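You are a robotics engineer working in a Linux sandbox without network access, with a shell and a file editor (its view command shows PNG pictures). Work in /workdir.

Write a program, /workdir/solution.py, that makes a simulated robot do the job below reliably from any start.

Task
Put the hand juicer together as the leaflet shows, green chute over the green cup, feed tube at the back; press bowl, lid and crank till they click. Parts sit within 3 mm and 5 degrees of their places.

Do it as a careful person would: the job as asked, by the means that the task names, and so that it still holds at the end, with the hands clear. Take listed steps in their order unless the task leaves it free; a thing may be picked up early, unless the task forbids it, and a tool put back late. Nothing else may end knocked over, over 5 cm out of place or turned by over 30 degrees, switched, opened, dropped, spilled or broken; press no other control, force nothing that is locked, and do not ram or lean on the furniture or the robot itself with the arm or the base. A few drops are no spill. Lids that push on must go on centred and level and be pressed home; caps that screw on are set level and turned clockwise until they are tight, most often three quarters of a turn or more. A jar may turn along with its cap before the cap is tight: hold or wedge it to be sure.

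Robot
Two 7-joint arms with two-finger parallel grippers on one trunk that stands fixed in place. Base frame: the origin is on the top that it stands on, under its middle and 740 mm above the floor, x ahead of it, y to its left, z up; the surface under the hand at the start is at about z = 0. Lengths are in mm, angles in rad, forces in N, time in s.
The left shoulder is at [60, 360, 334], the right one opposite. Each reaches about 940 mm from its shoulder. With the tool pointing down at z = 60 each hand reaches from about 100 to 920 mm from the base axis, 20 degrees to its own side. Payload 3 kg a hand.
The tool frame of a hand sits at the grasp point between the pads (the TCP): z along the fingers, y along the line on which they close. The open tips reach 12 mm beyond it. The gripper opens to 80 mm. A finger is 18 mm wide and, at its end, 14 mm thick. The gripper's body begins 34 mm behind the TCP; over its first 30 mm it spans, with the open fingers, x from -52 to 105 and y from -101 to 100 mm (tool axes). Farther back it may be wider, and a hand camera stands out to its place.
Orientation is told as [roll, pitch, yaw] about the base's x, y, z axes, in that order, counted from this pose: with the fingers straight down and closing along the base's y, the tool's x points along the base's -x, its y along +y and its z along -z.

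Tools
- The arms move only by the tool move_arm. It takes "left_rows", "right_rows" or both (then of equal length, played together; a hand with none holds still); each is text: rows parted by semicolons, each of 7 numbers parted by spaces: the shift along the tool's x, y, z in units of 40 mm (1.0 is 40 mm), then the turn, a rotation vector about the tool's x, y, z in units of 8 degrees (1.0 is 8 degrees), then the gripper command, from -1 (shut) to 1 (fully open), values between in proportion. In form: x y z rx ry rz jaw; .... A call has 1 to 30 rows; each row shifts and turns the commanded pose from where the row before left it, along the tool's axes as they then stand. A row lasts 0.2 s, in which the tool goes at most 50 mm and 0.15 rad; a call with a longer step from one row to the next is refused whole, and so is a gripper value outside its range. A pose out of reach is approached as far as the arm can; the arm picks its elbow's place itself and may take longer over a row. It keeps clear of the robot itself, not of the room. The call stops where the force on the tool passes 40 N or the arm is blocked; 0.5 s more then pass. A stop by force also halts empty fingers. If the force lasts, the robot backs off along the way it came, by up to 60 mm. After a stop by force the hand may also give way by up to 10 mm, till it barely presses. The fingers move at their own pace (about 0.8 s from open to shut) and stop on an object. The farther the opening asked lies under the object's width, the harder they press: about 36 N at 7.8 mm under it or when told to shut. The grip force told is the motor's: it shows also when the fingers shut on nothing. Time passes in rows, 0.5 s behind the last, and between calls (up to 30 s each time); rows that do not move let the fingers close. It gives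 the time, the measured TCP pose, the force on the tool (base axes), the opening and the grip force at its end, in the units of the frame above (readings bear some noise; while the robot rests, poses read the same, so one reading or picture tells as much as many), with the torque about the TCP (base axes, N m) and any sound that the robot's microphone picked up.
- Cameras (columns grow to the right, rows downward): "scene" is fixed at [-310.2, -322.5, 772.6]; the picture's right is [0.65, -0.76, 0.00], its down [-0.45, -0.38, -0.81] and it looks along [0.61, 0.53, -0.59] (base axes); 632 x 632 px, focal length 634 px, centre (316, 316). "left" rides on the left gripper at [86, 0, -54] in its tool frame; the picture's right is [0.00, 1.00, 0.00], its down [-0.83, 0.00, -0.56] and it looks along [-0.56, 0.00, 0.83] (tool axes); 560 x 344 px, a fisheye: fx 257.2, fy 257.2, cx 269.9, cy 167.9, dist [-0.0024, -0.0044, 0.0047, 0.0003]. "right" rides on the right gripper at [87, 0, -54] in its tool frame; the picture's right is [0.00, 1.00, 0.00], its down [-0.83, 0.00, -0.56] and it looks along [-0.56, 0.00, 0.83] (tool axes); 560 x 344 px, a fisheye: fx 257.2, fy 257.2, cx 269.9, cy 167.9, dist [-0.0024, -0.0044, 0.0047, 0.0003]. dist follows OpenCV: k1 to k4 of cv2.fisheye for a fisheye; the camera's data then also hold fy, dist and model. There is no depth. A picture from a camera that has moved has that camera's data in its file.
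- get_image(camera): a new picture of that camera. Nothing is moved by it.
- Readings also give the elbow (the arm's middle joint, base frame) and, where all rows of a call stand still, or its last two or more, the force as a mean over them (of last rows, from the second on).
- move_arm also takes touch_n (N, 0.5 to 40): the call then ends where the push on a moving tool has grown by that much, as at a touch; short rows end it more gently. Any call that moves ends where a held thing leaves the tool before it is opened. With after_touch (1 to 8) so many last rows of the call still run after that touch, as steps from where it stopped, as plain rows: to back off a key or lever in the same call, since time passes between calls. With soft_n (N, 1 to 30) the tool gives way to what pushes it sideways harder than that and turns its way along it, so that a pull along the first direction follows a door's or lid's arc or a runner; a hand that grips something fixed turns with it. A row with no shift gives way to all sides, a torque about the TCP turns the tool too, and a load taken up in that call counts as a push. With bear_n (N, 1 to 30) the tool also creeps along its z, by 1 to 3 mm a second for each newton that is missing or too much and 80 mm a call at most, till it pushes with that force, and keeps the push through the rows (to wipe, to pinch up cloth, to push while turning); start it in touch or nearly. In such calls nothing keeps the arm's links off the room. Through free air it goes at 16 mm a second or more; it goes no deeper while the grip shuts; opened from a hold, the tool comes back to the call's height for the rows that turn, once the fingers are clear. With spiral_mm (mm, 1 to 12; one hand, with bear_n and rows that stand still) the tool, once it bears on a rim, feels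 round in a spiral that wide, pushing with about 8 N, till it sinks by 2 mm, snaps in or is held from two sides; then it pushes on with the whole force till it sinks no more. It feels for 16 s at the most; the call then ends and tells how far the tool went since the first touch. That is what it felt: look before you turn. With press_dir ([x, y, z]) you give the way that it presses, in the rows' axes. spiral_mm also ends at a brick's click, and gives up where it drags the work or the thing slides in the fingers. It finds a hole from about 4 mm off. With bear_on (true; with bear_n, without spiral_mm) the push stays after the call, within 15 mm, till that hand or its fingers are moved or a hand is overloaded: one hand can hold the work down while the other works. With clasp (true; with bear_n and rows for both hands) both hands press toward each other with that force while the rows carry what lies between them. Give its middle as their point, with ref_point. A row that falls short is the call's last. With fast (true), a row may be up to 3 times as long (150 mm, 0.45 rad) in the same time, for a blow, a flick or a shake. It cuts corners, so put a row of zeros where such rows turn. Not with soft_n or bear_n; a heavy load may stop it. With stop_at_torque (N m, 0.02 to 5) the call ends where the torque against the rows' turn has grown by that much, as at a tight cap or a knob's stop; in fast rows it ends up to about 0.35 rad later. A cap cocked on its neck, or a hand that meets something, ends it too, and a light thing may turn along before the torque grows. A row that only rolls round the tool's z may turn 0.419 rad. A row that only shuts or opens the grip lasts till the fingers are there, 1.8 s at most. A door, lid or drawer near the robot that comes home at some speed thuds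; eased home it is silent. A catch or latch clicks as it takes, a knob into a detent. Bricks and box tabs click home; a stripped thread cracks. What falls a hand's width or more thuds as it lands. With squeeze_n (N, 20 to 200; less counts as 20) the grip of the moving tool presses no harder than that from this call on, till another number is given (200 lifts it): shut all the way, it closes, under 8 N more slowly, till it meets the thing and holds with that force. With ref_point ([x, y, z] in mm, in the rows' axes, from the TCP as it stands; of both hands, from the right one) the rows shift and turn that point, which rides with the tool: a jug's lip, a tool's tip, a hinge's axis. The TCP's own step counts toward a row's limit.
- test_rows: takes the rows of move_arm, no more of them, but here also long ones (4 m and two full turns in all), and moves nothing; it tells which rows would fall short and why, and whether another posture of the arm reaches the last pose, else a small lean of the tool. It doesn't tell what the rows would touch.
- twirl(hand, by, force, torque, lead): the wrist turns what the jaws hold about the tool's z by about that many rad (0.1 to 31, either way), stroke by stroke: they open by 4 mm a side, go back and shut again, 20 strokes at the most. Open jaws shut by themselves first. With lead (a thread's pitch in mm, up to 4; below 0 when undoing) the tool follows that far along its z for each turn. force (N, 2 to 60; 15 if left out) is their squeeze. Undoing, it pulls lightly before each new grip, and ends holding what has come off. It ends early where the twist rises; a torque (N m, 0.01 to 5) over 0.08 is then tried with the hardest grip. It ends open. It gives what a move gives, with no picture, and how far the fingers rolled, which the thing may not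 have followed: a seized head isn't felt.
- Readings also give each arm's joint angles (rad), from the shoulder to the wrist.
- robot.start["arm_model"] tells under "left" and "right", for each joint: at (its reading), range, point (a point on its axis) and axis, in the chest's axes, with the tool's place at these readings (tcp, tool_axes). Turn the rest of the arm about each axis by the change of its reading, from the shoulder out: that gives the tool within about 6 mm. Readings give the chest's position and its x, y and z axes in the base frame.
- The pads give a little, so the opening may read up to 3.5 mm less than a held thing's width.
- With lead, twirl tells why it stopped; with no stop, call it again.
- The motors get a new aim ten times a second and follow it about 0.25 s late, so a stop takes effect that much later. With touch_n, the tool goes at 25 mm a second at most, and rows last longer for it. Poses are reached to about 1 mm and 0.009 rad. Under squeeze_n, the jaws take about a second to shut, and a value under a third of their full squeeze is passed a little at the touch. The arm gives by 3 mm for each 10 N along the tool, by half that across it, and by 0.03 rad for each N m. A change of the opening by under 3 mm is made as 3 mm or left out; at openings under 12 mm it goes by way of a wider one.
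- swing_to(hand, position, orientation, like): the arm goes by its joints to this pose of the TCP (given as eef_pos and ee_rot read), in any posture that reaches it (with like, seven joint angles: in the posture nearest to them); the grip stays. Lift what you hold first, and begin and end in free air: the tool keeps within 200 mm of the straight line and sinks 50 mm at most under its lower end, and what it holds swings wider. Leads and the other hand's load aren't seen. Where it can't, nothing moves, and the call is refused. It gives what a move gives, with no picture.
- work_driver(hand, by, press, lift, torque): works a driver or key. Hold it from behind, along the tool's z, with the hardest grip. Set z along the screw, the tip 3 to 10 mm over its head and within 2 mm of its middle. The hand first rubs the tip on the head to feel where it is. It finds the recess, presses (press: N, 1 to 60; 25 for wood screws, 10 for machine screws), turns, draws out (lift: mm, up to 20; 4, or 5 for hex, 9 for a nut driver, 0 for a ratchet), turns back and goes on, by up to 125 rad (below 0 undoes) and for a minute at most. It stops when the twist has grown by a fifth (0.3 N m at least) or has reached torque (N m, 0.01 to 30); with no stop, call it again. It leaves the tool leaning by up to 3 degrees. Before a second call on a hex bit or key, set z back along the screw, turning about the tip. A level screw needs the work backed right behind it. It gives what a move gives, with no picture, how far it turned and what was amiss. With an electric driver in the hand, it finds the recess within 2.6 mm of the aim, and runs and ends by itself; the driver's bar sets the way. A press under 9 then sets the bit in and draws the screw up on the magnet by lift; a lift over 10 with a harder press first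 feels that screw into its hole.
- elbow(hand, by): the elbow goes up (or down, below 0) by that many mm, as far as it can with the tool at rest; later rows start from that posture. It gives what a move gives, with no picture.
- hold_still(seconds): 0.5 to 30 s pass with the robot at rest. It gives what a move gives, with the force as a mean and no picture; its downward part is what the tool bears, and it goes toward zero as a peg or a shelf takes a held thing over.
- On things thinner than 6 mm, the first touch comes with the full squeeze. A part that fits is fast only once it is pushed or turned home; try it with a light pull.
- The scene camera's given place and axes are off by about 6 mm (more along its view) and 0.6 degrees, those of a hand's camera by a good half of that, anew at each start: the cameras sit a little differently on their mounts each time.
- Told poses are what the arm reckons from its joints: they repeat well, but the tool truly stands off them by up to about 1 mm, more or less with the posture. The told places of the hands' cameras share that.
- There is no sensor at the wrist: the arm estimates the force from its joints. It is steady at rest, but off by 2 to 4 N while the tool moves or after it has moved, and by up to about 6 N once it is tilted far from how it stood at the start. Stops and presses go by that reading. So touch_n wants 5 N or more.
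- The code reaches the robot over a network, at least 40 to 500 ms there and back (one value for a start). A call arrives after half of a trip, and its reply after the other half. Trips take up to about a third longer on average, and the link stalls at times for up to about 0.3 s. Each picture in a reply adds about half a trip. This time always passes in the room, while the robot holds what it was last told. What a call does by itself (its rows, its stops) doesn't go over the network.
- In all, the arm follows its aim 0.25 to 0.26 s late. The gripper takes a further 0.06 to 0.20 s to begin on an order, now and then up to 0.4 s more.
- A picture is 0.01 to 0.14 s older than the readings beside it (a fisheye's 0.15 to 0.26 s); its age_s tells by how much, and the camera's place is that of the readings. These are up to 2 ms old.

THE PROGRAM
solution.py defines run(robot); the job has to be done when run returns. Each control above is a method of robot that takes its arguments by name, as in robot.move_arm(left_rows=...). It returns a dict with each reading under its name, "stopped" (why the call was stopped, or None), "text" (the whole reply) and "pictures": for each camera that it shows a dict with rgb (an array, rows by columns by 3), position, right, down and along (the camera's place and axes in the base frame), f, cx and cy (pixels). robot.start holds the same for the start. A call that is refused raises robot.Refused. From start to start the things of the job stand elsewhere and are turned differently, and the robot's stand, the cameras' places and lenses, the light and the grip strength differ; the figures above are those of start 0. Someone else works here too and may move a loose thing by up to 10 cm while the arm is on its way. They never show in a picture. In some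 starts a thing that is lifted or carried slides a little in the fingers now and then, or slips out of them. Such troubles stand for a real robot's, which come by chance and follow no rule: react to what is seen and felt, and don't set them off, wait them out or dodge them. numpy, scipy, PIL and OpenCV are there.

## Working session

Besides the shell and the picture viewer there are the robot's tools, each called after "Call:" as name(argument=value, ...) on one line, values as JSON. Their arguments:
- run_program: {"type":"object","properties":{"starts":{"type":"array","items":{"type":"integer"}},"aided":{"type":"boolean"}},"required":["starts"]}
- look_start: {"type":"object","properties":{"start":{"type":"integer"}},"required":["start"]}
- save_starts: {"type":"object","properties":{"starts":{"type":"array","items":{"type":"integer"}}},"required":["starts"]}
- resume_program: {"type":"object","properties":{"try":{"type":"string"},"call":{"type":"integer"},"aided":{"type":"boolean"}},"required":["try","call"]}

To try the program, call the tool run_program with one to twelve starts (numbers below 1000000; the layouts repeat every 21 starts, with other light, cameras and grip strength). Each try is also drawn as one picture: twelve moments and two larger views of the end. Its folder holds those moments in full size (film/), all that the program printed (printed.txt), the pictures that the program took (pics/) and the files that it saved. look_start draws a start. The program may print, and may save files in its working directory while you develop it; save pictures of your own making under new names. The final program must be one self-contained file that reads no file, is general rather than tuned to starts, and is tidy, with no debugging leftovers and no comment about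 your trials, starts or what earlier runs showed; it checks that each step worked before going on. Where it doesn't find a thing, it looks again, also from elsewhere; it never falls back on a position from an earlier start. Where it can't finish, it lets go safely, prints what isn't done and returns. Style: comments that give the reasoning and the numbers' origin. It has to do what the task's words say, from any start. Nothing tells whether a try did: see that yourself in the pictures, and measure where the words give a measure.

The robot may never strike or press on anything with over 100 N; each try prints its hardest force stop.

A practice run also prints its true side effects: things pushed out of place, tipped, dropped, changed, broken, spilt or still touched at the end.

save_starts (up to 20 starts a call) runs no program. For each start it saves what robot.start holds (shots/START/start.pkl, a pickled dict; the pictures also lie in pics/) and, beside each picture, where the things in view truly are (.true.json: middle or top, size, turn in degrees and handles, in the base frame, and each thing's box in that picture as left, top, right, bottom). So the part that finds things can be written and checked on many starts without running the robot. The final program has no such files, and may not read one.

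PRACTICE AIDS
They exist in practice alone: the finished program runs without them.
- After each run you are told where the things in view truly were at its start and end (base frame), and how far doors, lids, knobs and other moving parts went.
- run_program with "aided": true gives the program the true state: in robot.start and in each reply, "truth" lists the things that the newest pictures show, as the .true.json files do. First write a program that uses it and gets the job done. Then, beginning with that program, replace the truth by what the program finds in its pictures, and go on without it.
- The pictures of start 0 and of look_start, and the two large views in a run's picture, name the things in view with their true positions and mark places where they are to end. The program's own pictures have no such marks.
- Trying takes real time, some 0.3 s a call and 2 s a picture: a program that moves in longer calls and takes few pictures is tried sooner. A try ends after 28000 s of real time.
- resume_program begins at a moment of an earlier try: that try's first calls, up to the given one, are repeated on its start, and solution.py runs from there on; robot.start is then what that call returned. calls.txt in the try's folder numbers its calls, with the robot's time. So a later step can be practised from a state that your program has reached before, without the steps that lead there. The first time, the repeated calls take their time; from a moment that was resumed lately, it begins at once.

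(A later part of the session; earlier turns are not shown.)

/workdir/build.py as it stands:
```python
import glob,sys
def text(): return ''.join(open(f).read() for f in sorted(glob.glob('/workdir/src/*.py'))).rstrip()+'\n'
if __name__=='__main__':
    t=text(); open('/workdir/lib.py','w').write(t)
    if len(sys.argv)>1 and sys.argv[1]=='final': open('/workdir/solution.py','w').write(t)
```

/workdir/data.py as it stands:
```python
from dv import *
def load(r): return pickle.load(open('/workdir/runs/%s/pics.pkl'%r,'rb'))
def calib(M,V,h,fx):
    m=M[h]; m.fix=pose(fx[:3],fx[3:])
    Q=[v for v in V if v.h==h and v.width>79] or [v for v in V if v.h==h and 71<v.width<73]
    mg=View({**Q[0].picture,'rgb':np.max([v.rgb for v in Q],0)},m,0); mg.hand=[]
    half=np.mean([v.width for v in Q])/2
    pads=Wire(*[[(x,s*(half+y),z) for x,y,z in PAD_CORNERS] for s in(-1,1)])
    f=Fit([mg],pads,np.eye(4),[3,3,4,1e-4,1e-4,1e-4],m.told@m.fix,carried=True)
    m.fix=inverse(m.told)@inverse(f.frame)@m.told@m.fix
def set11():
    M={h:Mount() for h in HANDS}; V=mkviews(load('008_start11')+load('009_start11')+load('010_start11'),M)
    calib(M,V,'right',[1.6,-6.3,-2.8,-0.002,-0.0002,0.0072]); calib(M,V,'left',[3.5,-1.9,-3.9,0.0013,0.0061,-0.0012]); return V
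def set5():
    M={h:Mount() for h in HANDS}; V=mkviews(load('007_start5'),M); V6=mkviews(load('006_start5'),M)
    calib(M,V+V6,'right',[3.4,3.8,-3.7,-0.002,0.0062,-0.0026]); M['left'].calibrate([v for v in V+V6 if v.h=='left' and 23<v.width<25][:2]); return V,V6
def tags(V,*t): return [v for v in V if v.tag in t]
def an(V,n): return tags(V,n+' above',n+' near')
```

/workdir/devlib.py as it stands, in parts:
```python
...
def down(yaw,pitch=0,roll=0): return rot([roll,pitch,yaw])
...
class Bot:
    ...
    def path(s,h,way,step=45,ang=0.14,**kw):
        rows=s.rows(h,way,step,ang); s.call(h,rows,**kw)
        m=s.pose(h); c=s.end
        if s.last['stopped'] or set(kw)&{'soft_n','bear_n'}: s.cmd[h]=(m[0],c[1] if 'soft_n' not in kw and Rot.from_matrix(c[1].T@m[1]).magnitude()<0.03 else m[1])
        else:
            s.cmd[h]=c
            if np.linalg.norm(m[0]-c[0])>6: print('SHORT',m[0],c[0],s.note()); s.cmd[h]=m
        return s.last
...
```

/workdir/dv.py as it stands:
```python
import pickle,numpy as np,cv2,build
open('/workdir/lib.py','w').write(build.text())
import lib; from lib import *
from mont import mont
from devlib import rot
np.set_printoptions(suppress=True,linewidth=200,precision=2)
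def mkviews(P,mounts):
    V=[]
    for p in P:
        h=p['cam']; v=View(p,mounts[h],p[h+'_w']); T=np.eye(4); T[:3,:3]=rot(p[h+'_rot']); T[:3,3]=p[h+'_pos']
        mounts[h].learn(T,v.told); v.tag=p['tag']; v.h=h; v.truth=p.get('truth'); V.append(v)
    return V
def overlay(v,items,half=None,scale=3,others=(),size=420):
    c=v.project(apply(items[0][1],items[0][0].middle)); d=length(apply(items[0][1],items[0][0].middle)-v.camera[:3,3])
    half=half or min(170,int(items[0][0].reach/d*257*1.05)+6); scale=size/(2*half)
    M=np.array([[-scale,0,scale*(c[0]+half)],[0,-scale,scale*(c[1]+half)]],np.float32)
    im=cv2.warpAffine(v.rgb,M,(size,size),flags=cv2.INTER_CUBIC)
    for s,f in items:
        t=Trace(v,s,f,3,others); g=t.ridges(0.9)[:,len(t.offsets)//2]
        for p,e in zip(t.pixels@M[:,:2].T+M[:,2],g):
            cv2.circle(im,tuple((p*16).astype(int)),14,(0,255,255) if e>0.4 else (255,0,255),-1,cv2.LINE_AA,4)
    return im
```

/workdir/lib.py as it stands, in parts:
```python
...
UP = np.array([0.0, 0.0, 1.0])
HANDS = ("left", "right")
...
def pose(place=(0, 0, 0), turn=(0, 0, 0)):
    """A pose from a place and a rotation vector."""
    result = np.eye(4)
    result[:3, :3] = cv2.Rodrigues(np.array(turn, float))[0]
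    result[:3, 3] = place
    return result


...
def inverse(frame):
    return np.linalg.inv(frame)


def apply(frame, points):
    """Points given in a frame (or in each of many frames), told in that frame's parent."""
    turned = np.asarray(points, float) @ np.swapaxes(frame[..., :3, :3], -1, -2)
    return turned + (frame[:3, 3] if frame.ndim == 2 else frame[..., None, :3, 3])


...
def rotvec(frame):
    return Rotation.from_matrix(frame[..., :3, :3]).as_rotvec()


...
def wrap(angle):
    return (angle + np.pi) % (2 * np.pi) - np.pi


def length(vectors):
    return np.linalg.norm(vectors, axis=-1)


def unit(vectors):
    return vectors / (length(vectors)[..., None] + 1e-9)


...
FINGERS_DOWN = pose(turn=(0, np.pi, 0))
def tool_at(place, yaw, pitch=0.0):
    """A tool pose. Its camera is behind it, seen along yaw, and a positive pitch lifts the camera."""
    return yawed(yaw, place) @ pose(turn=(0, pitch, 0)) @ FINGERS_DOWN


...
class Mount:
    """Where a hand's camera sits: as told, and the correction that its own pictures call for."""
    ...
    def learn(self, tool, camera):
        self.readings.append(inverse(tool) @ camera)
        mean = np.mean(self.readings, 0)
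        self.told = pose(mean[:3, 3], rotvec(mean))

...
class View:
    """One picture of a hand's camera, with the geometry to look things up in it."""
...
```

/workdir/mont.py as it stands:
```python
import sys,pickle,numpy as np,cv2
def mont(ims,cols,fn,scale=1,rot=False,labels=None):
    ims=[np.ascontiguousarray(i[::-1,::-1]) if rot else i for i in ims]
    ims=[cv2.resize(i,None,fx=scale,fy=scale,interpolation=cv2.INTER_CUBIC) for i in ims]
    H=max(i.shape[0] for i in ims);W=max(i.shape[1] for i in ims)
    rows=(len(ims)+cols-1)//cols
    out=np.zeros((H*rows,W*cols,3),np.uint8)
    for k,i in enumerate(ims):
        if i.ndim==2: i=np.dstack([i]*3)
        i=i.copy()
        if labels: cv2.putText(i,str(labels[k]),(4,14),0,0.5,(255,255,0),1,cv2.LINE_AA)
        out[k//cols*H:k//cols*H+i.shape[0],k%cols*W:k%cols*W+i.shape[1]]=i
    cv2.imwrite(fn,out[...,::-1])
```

Call:
resume_program(try="010_start11", call=252, aided=true)

```text
start 11: the program ran to its end; ended at 539 s after 24 calls; force stops 0; side effects: none; picture: runs/011_start11/film.png
truly, at the start (base frame, mm): juicer stand middle [355.0, 69.0, 58.0], turned -89.0 degrees; clear juice cup middle [347.0, -117.0, 26.0], turned 133.0 degrees; green pulp cup middle [330.0, -201.0, 26.0], turned 84.0 degrees; pip sieve middle [182.0, -161.0, 9.0], turned -79.0 degrees; orange sealing ring middle [483.0, 143.0, 20.0], turned -89.0 degrees; green wiper cage middle [106.0, 95.0, 26.0], turned 11.0 degrees; steel strainer middle [194.0, -18.0, 31.0], turned 119.0 degrees; brown auger middle [232.0, -92.0, 48.0], turned 179.0 degrees; white thrust washer middle [484.0, 68.0, 20.0], turned -89.0 degrees; green pusher middle [464.0, -188.0, 16.0], turned -104.0 degrees; juicing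 bowl middle [473.0, 304.0, 23.0], turned -98.0 degrees; juicer lid middle [337.0, 314.0, 26.0], turned -147.0 degrees; crank middle [229.0, 95.0, 9.0], turned 102.0 degrees; leaflet middle [651.0, 137.0, 133.0], turned -90.0 degrees; blue draining board middle [484.0, 28.0, 14.0], turned -89.0 degrees; large white ring middle [458.0, -278.0, 20.0], turned -90.0 degrees
truly, at the end (base frame, mm): juicer stand middle [357.0, 68.0, 58.0], turned -90.0 degrees; clear juice cup middle [358.0, 153.0, 38.0], turned -177.0 degrees; green pulp cup middle [358.0, -18.0, 38.0], turned 151.0 degrees; pip sieve middle [182.0, -161.0, 9.0], turned -79.0 degrees; green wiper cage middle [357.0, 68.0, 116.0], turned -39.0 degrees; steel strainer middle [357.0, 68.0, 121.0], turned 87.0 degrees; brown auger middle [358.0, 68.0, 146.0], turned 148.0 degrees; green pusher middle [385.0, 67.0, 178.0], turned -102.0 degrees; juicing bowl middle [357.0, 66.0, 109.0], turned -92.0 degrees; juicer lid middle [358.0, 68.0, 154.0], turned -90.0 degrees; crank middle [371.0, -170.0, 9.0], turned -89.0 degrees; red valve middle [325.0, -278.0, 41.0], turned -90.0 degrees; small white ring middle [393.0, -278.0, 20.0], turned -90.0 degrees; large white ring middle [458.0, -278.0, 20.0], turned -90.0 degrees; black sealing washer middle [258.0, -278.0, 21.0], turned -90.0 degrees; blue valve middle [325.0, -342.0, 41.0], turned -90.0 degrees
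[[ -0.98   -0.201   0.    238.35 ]
 [ -0.201   0.98    0.    135.13 ]
 [  0.      0.     -1.     13.491]
 [  0.      0.      0.      1.   ]]
grip t 505.0 p [238.3, 134.7, 13.3] r [0.004, 0.005, 0.203] F [-0.2, 0.3, -0.1] M [-0.01, 0.09, 0.03] w 20.7 g 28.3 stop  
down t 516.3 p [354.0, -207.2, 13.4] r [-0.002, -0.004, -3.126] F [0.2, 1.3, -0.1] M [-0.12, 0.05, -0.01] w 20.6 g 29.4 stop stopped in the force on the tool changed 
{'name': 'crank', 'centre': [371.0, -170.0, 9.0], 'size': [95.0, 22.0, 63.0], 'yaw': -89.0, 'tilt': 90, 'foot_top_z': [-3.0, 22.0]}
grip t 527.1 p [354.4, -207.6, 55.3] r [0.0, 0.714, -3.124] F [2.2, 0.9, -2.2] M [-0.15, 0.01, -0.13] w 0.0 g 22.7 stop  
SHORT [ 357.  -183.3  278.3] [362.334  -7.384 249.5  ] {'right hand out of reach, approached as far as the arm can': 'row 8 (row 8: joint 5, 6 at its end (1 is at the shoulder); short by 12.0 mm and 0.14 rad)'}
hover t 533.2 p [357.0, -183.3, 278.3] r [-0.009, 0.461, -3.129] F [0.7, -1.0, -2.3] M [0.08, -0.06, 0.06] w 0.0 g 22.2 stop  {'right hand out of reach, approached as far as the arm can': 'row 8 (row 8: joint 5, 6 at its end (1 is at the shoulder); short by 12.0 mm and 0.14 rad)'}
{'name': 'crank', 'centre': [371.0, -170.0, 9.0], 'size': [95.0, 22.0, 63.0], 'yaw': -89.0, 'tilt': 90, 'foot_top_z': [-3.0, 22.0]}
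SHORT [ 359.  -175.9  269.6] [362.334  -7.384 217.5  ] {'right hand out of reach, approached as far as the arm can': 'row 2 (row 2: joint 5, 6 at its end (1 is at the shoulder); short by 4.0 mm and 0.035 rad)'}
down t 537.9 p [359.0, -175.9, 269.6] r [-0.017, 0.422, -3.124] F [-0.4, 1.5, -1.8] M [-0.26, -0.15, -0.2] w 0.0 g 22.9 stop  {'right hand out of reach, approached as far as the arm can': 'row 2 (row 2: joint 5, 6 at its end (1 is at the shoulder); short by 4.0 mm and 0.035 rad)'}
[362.334  -7.384 219.5  ]
{'name': 'crank', 'centre': [371.0, -170.0, 9.0], 'size': [95.0, 22.0, 63.0], 'yaw': -89.0, 'tilt': 90, 'foot_top_z': [-3.0, 22.0]}
```

```bash
cd /workdir
python3 - <<'EOF'
import pickle,pprint
s=pickle.load(open('shots/0/start.pkl','rb'))
pprint.pprint(s['arm_model'],width=200); print([k for k in s])
EOF
```

```text
{'left': {'at': [-0.13998, -0.26965, -0.0267, 2.36754, -0.0082, 1.04458, -0.16424],
          'axis': [[0.0, 0.0, -1.0], [-0.1396, 0.9902, 0.0], [0.2639, 0.0372, -0.9638], [-0.1651, 0.9863, -0.0071], [-0.853, -0.1391, 0.503], [-0.161, 0.987, 0.0], [0.0008, 0.0001, 1.0]],
          'point': [[60.0, 360.0, 0.0], [60.0, 360.0, 0.0], [-23.4, 348.2, 304.6], [55.0, 361.5, 326.6], [423.4, 422.3, 204.8], [423.4, 422.3, 204.8], [510.2, 436.5, 97.7]],
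          'range': [[-2.86234, 2.86234], [-1.72788, 1.72788], [-2.86234, 2.86234], [0.10472, 3.03687], [-2.86234, 2.86234], [-0.57596, 3.12414], [-3.64774, 2.07694]],
          'slides': [False, False, False, False, False, False, False],
          'tcp': [510.1, 436.4, -2.3],
          'tool_axes': [[-1.0, 0.0025, 0.0008], [0.0025, 1.0, -0.0001], [-0.0008, -0.0001, -1.0]]},
 'right': {'at': [0.5517, 0.29304, 0.07086, 1.83853, -0.02409, 1.0102, 0.63286],
           'axis': [[0.0, 0.0, 1.0], [-0.5241, 0.8517, 0.0], [0.2461, 0.1514, 0.9574], [-0.5805, 0.814, 0.0204], [0.6835, 0.5007, -0.5312], [-0.5909, 0.8067, 0.0001], [0.0004, 0.0004, -1.0]],
           'point': [[60.0, -360.0, 0.0], [60.0, -360.0, 0.0], [137.8, -312.2, 302.6], [201.8, -265.9, 278.8], [500.8, -49.3, 144.7], [500.8, -49.3, 144.7], [571.8, 2.7, 37.7]],
           'range': [[-2.86234, 2.86234], [-1.72788, 1.72788], [-2.86234, 2.86234], [0.10472, 3.03687], [-2.86234, 2.86234], [-0.57596, 3.12414], [-3.64774, 2.07694]],
           'slides': [False, False, False, False, False, False, False],
           'tcp': [571.8, 2.7, -62.3],
           'tool_axes': [[-1.0, 0.0007, -0.0004], [0.0007, 1.0, 0.0004], [0.0004, 0.0004, -1.0]]}}
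['stopped', 'text', 'clock', 'left_eef_pos', 'left_ee_rot', 'left_ft_force', 'left_moment', 'left_width', 'left_grasp_force', 'left_joint angles', 'left_elbow', 'right_eef_pos', 'right_ee_rot', 'right_ft_force', 'right_moment', 'right_width', 'right_grasp_force', 'right_joint angles', 'right_elbow', 'chest position', 'chest axes', 'pictures', 'arm_model']
```

```bash
cd /workdir; cat > src/e_arm.py <<'EOF'
# ---------------------------------------------------------------------------------------------
# Arms

# move_arm's units, and steps a little under its limits of 50 mm and 0.15 rad a row.
ROW_MM, ROW_RAD = 40.0, np.radians(8)
STEP_MM, STEP_RAD = 45.0, 0.14
FULLY_OPEN = 80.0


class Kinematics:
    """An arm's joints, to tell comfortable tool poses from strained ones for many poses at once."""

    # Elbow up, forearm sloping down, fingers straight down.
    PLAIN = np.array([0, 0.2, 0, 2.2, 0, 1.15, 0])

    def __init__(self, model, chest):
        self.at, self.axes = np.array(model["at"]), unit(np.array(model["axis"]))
        self.points = apply(chest, model["point"])
        self.low, self.high = np.array(model["range"]).T
        self.tool = chest @ pose(model["tcp"], Rotation.from_matrix(np.transpose(model["tool_axes"])).as_rotvec())
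        self.shoulder = self.points[0]

    def chain(self, angles):
        """For each set of joint angles: the tool's pose, and a point and the direction of each axis."""
        frames = np.tile(np.eye(4), (len(angles), 1, 1))
        points, axes = [], []
        for point, axis, turns in zip(self.points, self.axes, (angles - self.at).T):
            points.append(frames[:, :3, :3] @ point + frames[:, :3, 3])
            axes.append(frames[:, :3, :3] @ axis)
            steps = np.tile(np.eye(4), (len(angles), 1, 1))
            steps[:, :3, :3] = Rotation.from_rotvec(turns[:, None] * axis).as_matrix()
            steps[:, :3, 3] = point - steps[:, :3, :3] @ point
            frames = frames @ steps
        return frames @ self.tool, np.stack(points, 1), np.stack(axes, 1)

    def bearing(self, tools):
        return np.arctan2(tools[..., 1, 3] - self.shoulder[1], tools[..., 0, 3] - self.shoulder[0])

    def solve(self, tools):
        """Joint angles for the poses, with the elbow as upright as may be, and how strained each
        posture is (infinite where there is none)."""
        angles = np.tile(self.PLAIN, (len(tools), 1))
        up_first, up_last = np.sign(self.chain(angles[:1])[2][0, [0, 6], 2])
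        angles[:, 0] = up_first * self.bearing(tools)
        roll = up_last * (np.arctan2(-tools[:, 0, 1], tools[:, 1, 1]) - self.bearing(tools))
        middle = (self.low[6] + self.high[6]) / 2
        angles[:, 6] = middle + wrap(roll - middle)
        for _ in range(20):
            now, points, axes = self.chain(angles)
            # 300 mm weigh as much as a rad.
            jacobian = np.concatenate([np.cross(axes, now[:, None, :3, 3] - points) / 300, axes], 2)
            error = np.hstack([(tools - now)[:, :3, 3] / 300, rotvec(tools @ now.transpose(0, 2, 1))])
            beyond = angles - np.clip(angles, self.low + 0.1, self.high - 0.1)
            springs = 0.3 * (beyond != 0) + 2e-4 * (np.arange(7) == 2)
            slack = np.where(beyond != 0, beyond, angles)
            normal = jacobian @ jacobian.transpose(0, 2, 1) + (springs + 2e-3)[..., None] * np.eye(7)
            step = np.linalg.solve(normal, jacobian @ error[..., None] - (springs * slack)[..., None])[..., 0]
            angles += step / np.maximum(1, np.abs(step).max(1, keepdims=True) / 0.4)
        # With the sixth joint near zero the wrist is straight, and the fifth would have to whirl round.
        margins = np.column_stack([angles - self.low, self.high - angles, angles[:, 5] - 0.1])
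        strain = 4 * np.exp(-margins / 0.12).sum(1) + angles[:, 2] ** 2 + 0.15 * angles[:, 4] ** 2
        return angles, np.where((length(error) < 0.004) & (margins.min(1) > 0.07), strain, np.inf)


def rows_between(start, way, step_mm, step_rad):
    """The shifts and turns, in the tool's axes, that lead from a pose straight through the given ones."""
    rows = []
    for goal in way:
        shift, turn = goal[:3, 3] - start[:3, 3], rotvec(inverse(start) @ goal)
        count = int(max(1, np.ceil(length(shift) / step_mm), np.ceil(length(turn) / step_rad)))
        for done in range(count):
            axes = (start @ pose(turn=turn * done / count))[:3, :3]
            rows.append([*(shift @ axes / count / ROW_MM), *(turn / count / ROW_RAD)])
        start = goal
    return rows


class Arm:
    def __init__(self, robot, side, readings):
        """readings is the dict of the latest readings, which both arms keep up to date."""
        self.robot, self.side, self.readings = robot, side, readings
        chest = pose(readings["chest position"], Rotation.from_matrix(np.transpose(readings["chest axes"])).as_rotvec())
        self.kinematics = Kinematics(readings["arm_model"][side], chest)
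        self.mount = Mount()
        # Rows count from the commanded pose, which the robot doesn't tell: it is kept track of here.
        self.aim = self.tool
        self.opening = FULLY_OPEN
        self.sounds = []

    def read(self, name):
        return np.array(self.readings[f"{self.side}_{name}"])

    @property
    def tool(self):
        return pose(self.read("eef_pos"), Rotation.from_euler("xyz", self.read("ee_rot")).as_rotvec()) @ FINGERS_DOWN

    @property
    def width(self):
        return float(self.read("width"))

    def text(self, rows):
        jaw = self.opening / FULLY_OPEN * 2 - 1
        return {f"{self.side}_rows": ";".join(" ".join(f"{value:.5f}" for value in [*row, jaw]) for row in rows)}

    def note(self, reply):
        self.readings.update(reply)
        if "heard" in reply:
            self.sounds.append(reply["heard"])
        return reply

    def play(self, rows, **options):
        """Runs rows in as many calls as it takes. Returns whether all of them ran to their end."""
        for first in range(0, len(rows), 30):
            reply = self.note(self.robot.move_arm(**self.text(rows[first:first + 30]), **options))
            if reply["stopped"] or any("out of reach" in key for key in reply):
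                # The robot then takes the place where it is for the commanded one.
                self.aim = self.tool
                return False
        return True

    def move(self, *way, step=STEP_MM, **options):
        """Goes straight from pose to pose. Returns whether it got to the last one."""
        if not self.play(rows_between(self.aim, way, step, STEP_RAD), **options):
            return False
        gap = inverse(way[-1]) @ self.tool
        self.aim = way[-1] if length(gap[:3, 3]) < 2.5 and length(rotvec(gap)) < 0.015 else self.tool
        return length(gap[:3, 3]) < 6

    def bear(self, force, **options):
        """Pushes straight down with that force for a second."""
        self.play([[0] * 6] * 5, bear_n=force, press_dir=list(-UP @ self.aim[:3, :3]), **options)
        self.aim = self.tool

    def grip(self, opening, **options):
        self.opening = opening
        self.play([[0] * 6], **options)

    def reaches(self, way):
        """Asks the robot whether it can follow the poses; it also knows about its mast and other arm."""
        try:
            reply = self.robot.test_rows(**self.text(rows_between(self.aim, way, np.inf, np.inf)))
        except self.robot.Refused:
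            return False
        return not any("fall short" in key for key in reply)

    def look(self):
        view = View(self.robot.get_image(camera=self.side)["pictures"][self.side], self.mount, self.width)
        self.mount.learn(self.tool, view.told)
        return view


EOF
python3 build.py; cat > tmp/k1.py <<'EOF'
import sys; sys.path.insert(0,'/workdir')
from dv import *
import time
st=pickle.load(open('shots/0/start.pkl','rb'))
for h in HANDS:
    a=Arm(None,h,st); k=a.kinematics
    print(k.solve(a.tool[None]),a.read('joint angles'))
a=Arm(None,'right',st); k=a.kinematics
rs=np.arange(120,900,40)
for z in (25,120,220,300):
  print('z',z,'      ',' '.join('%4d'%r for r in rs))
  for yaw,p in ((0,0),(0,.4),(0,.8),(0,-.4),(0,-.8),(0,-1.2),(1.57,.4),(1.57,.8),(1.57,1.2),(0.8,.8),(0.8,-.8)):
    T=np.array([tool_at((60+r,-360,z),yaw,p) for r in rs]); q,c=k.solve(T)
    print('yaw %.1f p %4.1f'%(yaw,p),' '.join('%4.1f'%x if x<99 else '   .' for x in c))
T=np.repeat(T,100,0); t=time.time(); k.solve(T); print(len(T),time.time()-t)
EOF
python3 tmp/k1.py
```

```text
(array([[-0.18, -0.19,  0.  ,  2.26,  0.02,  1.21, -0.28]]), array([0.01])) [-0.14 -0.27 -0.03  2.37 -0.01  1.04 -0.16]
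(array([[ 0.62,  0.46,  0.01,  1.54, -0.03,  1.41,  0.33]]), array([0.])) [ 0.55  0.29  0.07  1.84 -0.02  1.01  0.63]
z 25         120  160  200  240  280  320  360  400  440  480  520  560  600  640  680  720  760  800  840  880
yaw 0.0 p  0.0    .    .    .  1.6  0.6  0.2  0.1  0.1  0.0  0.0  0.0  0.0  0.0  0.0  0.1    .    .    .    .    .
yaw 0.0 p  0.4    .    .  1.7  0.6  0.2  0.1  0.0  0.0  0.0  0.0  0.0  0.0  0.0  0.0  0.6    .    .    .    .    .
yaw 0.0 p  0.8    .  1.5  0.5  0.2  0.1  0.0  0.0  0.0  0.0  0.0  0.0  0.0  0.0  0.1    .    .    .    .    .    .
yaw 0.0 p -0.4    .    .    .  2.0  1.0  0.5  0.3  0.2  0.1  0.1  0.0  0.0  0.0  0.0  0.0  0.6    .    .    .    .
yaw 0.0 p -0.8    .    .  5.6  2.4  1.2  0.7  0.4  0.3  0.2  0.1  0.1  0.1  0.1  0.1  0.1  0.1    .    .    .    .Traceback (most recent call last):
  File "/workdir/tmp/k1.py", line 13, in <module>
    T=np.array([tool_at((60+r,-360,z),yaw,p) for r in rs]); q,c=k.solve(T)
                                                                ~~~~~~~^^^
  File "/workdir/lib.py", line 617, in solve
    error = np.hstack([(tools - now)[:, :3, 3] / 300, rotvec(tools @ now.transpose(0, 2, 1))])
                                                      ~~~~~~^^^^^^^^^^^^^^^^^^^^^^^^^^^^^^^^
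  File "/workdir/lib.py", line 54, in rotvec
    return Rotation.from_matrix(frame[..., :3, :3]).as_rotvec()
           ~~~~~~~~~~~~~~~~~~~~^^^^^^^^^^^^^^^^^^^^
  File "scipy/spatial/transform/_rotation.pyx", line 1143, in scipy.spatial.transform._rotation.Rotation.from_matrix
ValueError: Non-positive determinant (left-handed or null coordinate frame) in rotation matrix 14: [[ 386446.46 -266449.88  129465.98]
 [-188001.    129625.26  -62983.93]
 [  13056.62   -9001.69    4373.85]].
```

```bash
cd /workdir; python3 - <<'EOF'
s=open('src/e_arm.py').read()
s=s.replace("rotvec(tools @ now.transpose(0, 2, 1))","rotvec(tools @ inverse(now))")
open('src/e_arm.py','w').write(s)
EOF
python3 tmp/k1.py
```

```text
(array([[-0.17, -0.27, -0.  ,  2.37,  0.  ,  1.04, -0.17]]), array([0.02])) [-0.14 -0.27 -0.03  2.37 -0.01  1.04 -0.16]
(array([[ 0.62,  0.29,  0.  ,  1.84, -0.  ,  1.01,  0.62]]), array([0.])) [ 0.55  0.29  0.07  1.84 -0.02  1.01  0.63]
z 25         120  160  200  240  280  320  360  400  440  480  520  560  600  640  680  720  760  800  840  880
yaw 0.0 p  0.0    .    .    .    .    .    .    .    .  2.0  1.1  0.6  0.3  0.2  0.1  0.0  0.0  0.0  0.5    .    .
yaw 0.0 p  0.4    .    .    .  1.6  0.6  0.3  0.1  0.0  0.0  0.0  0.0  0.0  0.0  0.0  0.0    .    .    .    .    .
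yaw 0.0 p  0.8    .  1.0  0.4  0.1  0.0  0.0  0.0  0.0  0.0  0.0  0.0  0.0  0.0    .    .    .    .    .    .    .
yaw 0.0 p -0.4    .    .    .    .    .    .    .    .    .    .    .    .    .    .    .    .  1.4  0.6  0.2    .
yaw 0.0 p -0.8    .    .    .    .    .    .    .    .    .    .    .    .    .    .    .    .    .    .    .    .
yaw 0.0 p -1.2    .    .    .    .    .    .    .    .    .    .    .    .    .    .    .    .    .    .    .    .
yaw 1.6 p  0.4    .    .    .  2.3  1.4  1.0  0.7  0.5  0.4  0.3  0.2  0.1  0.1  0.1  0.1  0.0  0.1    .    .    .
yaw 1.6 p  0.8    .    .  1.9  1.1  0.6  0.4  0.3  0.2  0.2  0.2  0.2  0.1  0.1  0.1  0.1  0.1  0.2    .    .    .
yaw 1.6 p  1.2  1.2  0.8  0.5  0.4  0.3  0.2  0.2  0.2  0.2  0.2  0.2  0.2  0.2  0.2  0.2  0.3    .    .    .    .
yaw 0.8 p  0.8  3.0  1.5  0.7  0.3  0.1  0.1  0.1  0.0  0.0  0.0  0.0  0.0  0.0  0.1    .    .    .    .    .    .
yaw 0.8 p -0.8    .    .    .    .  2.2  1.4  1.0  0.8  0.7  0.7  0.8  0.9  1.1  1.2  1.2  1.0  0.7  0.5  0.4    .
z 120         120  160  200  240  280  320  360  400  440  480  520  560  600  640  680  720  760  800  840  880
yaw 0.0 p  0.0    .    .    .    .    .    .  1.3  0.6  0.3  0.2  0.1  0.1  0.0  0.0  0.0  0.0  0.0  0.1    .    .
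yaw 0.0 p  0.4    .    .    .  1.9  0.7  0.3  0.1  0.0  0.0  0.0  0.0  0.0  0.0  0.0  0.0  0.3    .    .    .    .
yaw 0.0 p  0.8    .  1.6  0.6  0.2  0.1  0.0  0.0  0.0  0.0  0.0  0.0  0.0  0.0    .    .    .    .    .    .    .
yaw 0.0 p -0.4    .    .    .    .    .    .    .    .    .    .    .    .    .    .  2.2  1.1  0.5  0.2  0.1    .
yaw 0.0 p -0.8    .    .    .    .    .    .    .    .    .    .    .    .    .    .    .    .    .    .    .    .
yaw 0.0 p -1.2    .    .    .    .    .    .    .    .    .    .    .    .    .    .    .    .    .    .    .    .
yaw 1.6 p  0.4    .    .    .    .    .  1.4  0.6  0.3  0.2  0.1  0.1  0.1  0.1  0.0  0.0  0.0  0.0  0.1    .    .
yaw 1.6 p  0.8    .    .    .    .  1.3  0.6  0.3  0.2  0.2  0.1  0.1  0.1  0.1  0.1  0.1  0.1  0.1    .    .    .
yaw 1.6 p  1.2    .    .  1.5  0.8  0.4  0.3  0.2  0.2  0.2  0.2  0.2  0.2  0.2  0.2  0.2  0.2  0.3    .    .    .
yaw 0.8 p  0.8    .    .  1.2  0.5  0.2  0.1  0.0  0.0  0.0  0.0  0.0  0.0  0.0  0.0  0.3    .    .    .    .    .
yaw 0.8 p -0.8    .    .    .    .    .    .  1.5  0.9  0.7  0.6  0.6  0.5  0.5  0.5  0.5  0.5  0.4  0.3  0.2  0.3
z 220         120  160  200  240  280  320  360  400  440  480  520  560  600  640  680  720  760  800  840  880
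yaw 0.0 p  0.0    .    .    .    .    .  1.5  0.6  0.2  0.1  0.0  0.0  0.0  0.0  0.0  0.0  0.0  0.0  0.1    .    .
yaw 0.0 p  0.4    .    .    .  1.1  0.4  0.2  0.1  0.0  0.0  0.0  0.0  0.0  0.0  0.0  0.0    .    .    .    .    .
yaw 0.0 p  0.8    .  1.1  0.4  0.1  0.1  0.0  0.0  0.0  0.0  0.0  0.0  0.0  0.0    .    .    .    .    .    .    .
yaw 0.0 p -0.4    .    .    .    .    .    .  3.3    .    .    .  2.1  1.5  1.1  0.7  0.5  0.3  0.1  0.1  0.0  0.3
yaw 0.0 p -0.8    .    .    .    .    .    .    .    .    .    .    .    .    .    .    .    .    .    .    .  2.1
yaw 0.0 p -1.2    .    .    .    .    .    .    .    .    .    .    .    .    .    .    .    .    .    .    .    .
yaw 1.6 p  0.4    .    .    .    .  2.3  1.1  0.5  0.2  0.1  0.1  0.1  0.0  0.0  0.0  0.0  0.0  0.0  0.3    .    .
yaw 1.6 p  0.8    .    .  5.2  2.6  1.4  0.6  0.3  0.2  0.1  0.1  0.1  0.1  0.1  0.1  0.1  0.1  0.1    .    .    .
yaw 1.6 p  1.2  4.3  3.5  2.1  1.2  0.6  0.3  0.2  0.2  0.2  0.2  0.2  0.2  0.2  0.2  0.2  0.2  0.2    .    .    .
yaw 0.8 p  0.8  3.8  2.0  0.9  0.4  0.2  0.1  0.0  0.0  0.0  0.0  0.0  0.0  0.0  0.0    .    .    .    .    .    .
yaw 0.8 p -0.8    .    .    .    .    .    .    .  1.2  0.7  0.5  0.4  0.4  0.4  0.3  0.3  0.3  0.2  0.2  0.2  0.1
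z 300         120  160  200  240  280  320  360  400  440  480  520  560  600  640  680  720  760  800  840  880
yaw 0.0 p  0.0    .    .    .    .  1.2  0.6  0.2  0.1  0.0  0.0  0.0  0.0  0.0  0.0  0.0  0.0  0.0    .    .    .
yaw 0.0 p  0.4    .  1.6  0.8  0.4  0.2  0.1  0.0  0.0  0.0  0.0  0.0  0.0  0.0  0.0  0.0    .    .    .    .    .
yaw 0.0 p  0.8  0.9  0.4  0.2  0.1  0.0  0.0  0.0  0.0  0.0  0.0  0.0  0.0  0.0    .    .    .    .    .    .    .
yaw 0.0 p -0.4    .    .    .    .    .    .    .  1.2  0.6  0.4  0.3  0.3  0.2  0.2  0.1  0.1  0.0  0.0  0.0    .
yaw 0.0 p -0.8    .    .    .    .    .    .    .    .    .    .    .    .    .    .    .    .    .    .  2.0  0.8
yaw 0.0 p -1.2    .    .    .    .    .    .    .    .    .    .    .    .    .    .    .    .    .    .    .    .
yaw 1.6 p  0.4    .    .  2.8  1.9  1.1  0.5  0.2  0.1  0.1  0.0  0.0  0.0  0.0  0.0  0.0  0.0  0.0    .    .    .
yaw 1.6 p  0.8  4.2  2.5  2.0  1.5  0.8  0.4  0.2  0.1  0.1  0.1  0.1  0.1  0.1  0.1  0.1  0.1  0.1    .    .    .
yaw 1.6 p  1.2  2.6  2.1  1.7  1.0  0.5  0.3  0.2  0.2  0.2  0.2  0.2  0.2  0.2  0.2  0.2  0.2  0.2    .    .    .
yaw 0.8 p  0.8  1.6  0.8  0.4  0.2  0.1  0.0  0.0  0.0  0.0  0.0  0.0  0.0  0.0  0.0    .    .    .    .    .    .
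yaw 0.8 p -0.8    .    .    .    .    .    .  2.0  1.1  0.6  0.4  0.3  0.3  0.3  0.2  0.2  0.2  0.2  0.1  0.1  0.1
2000 0.1503760814666748
```

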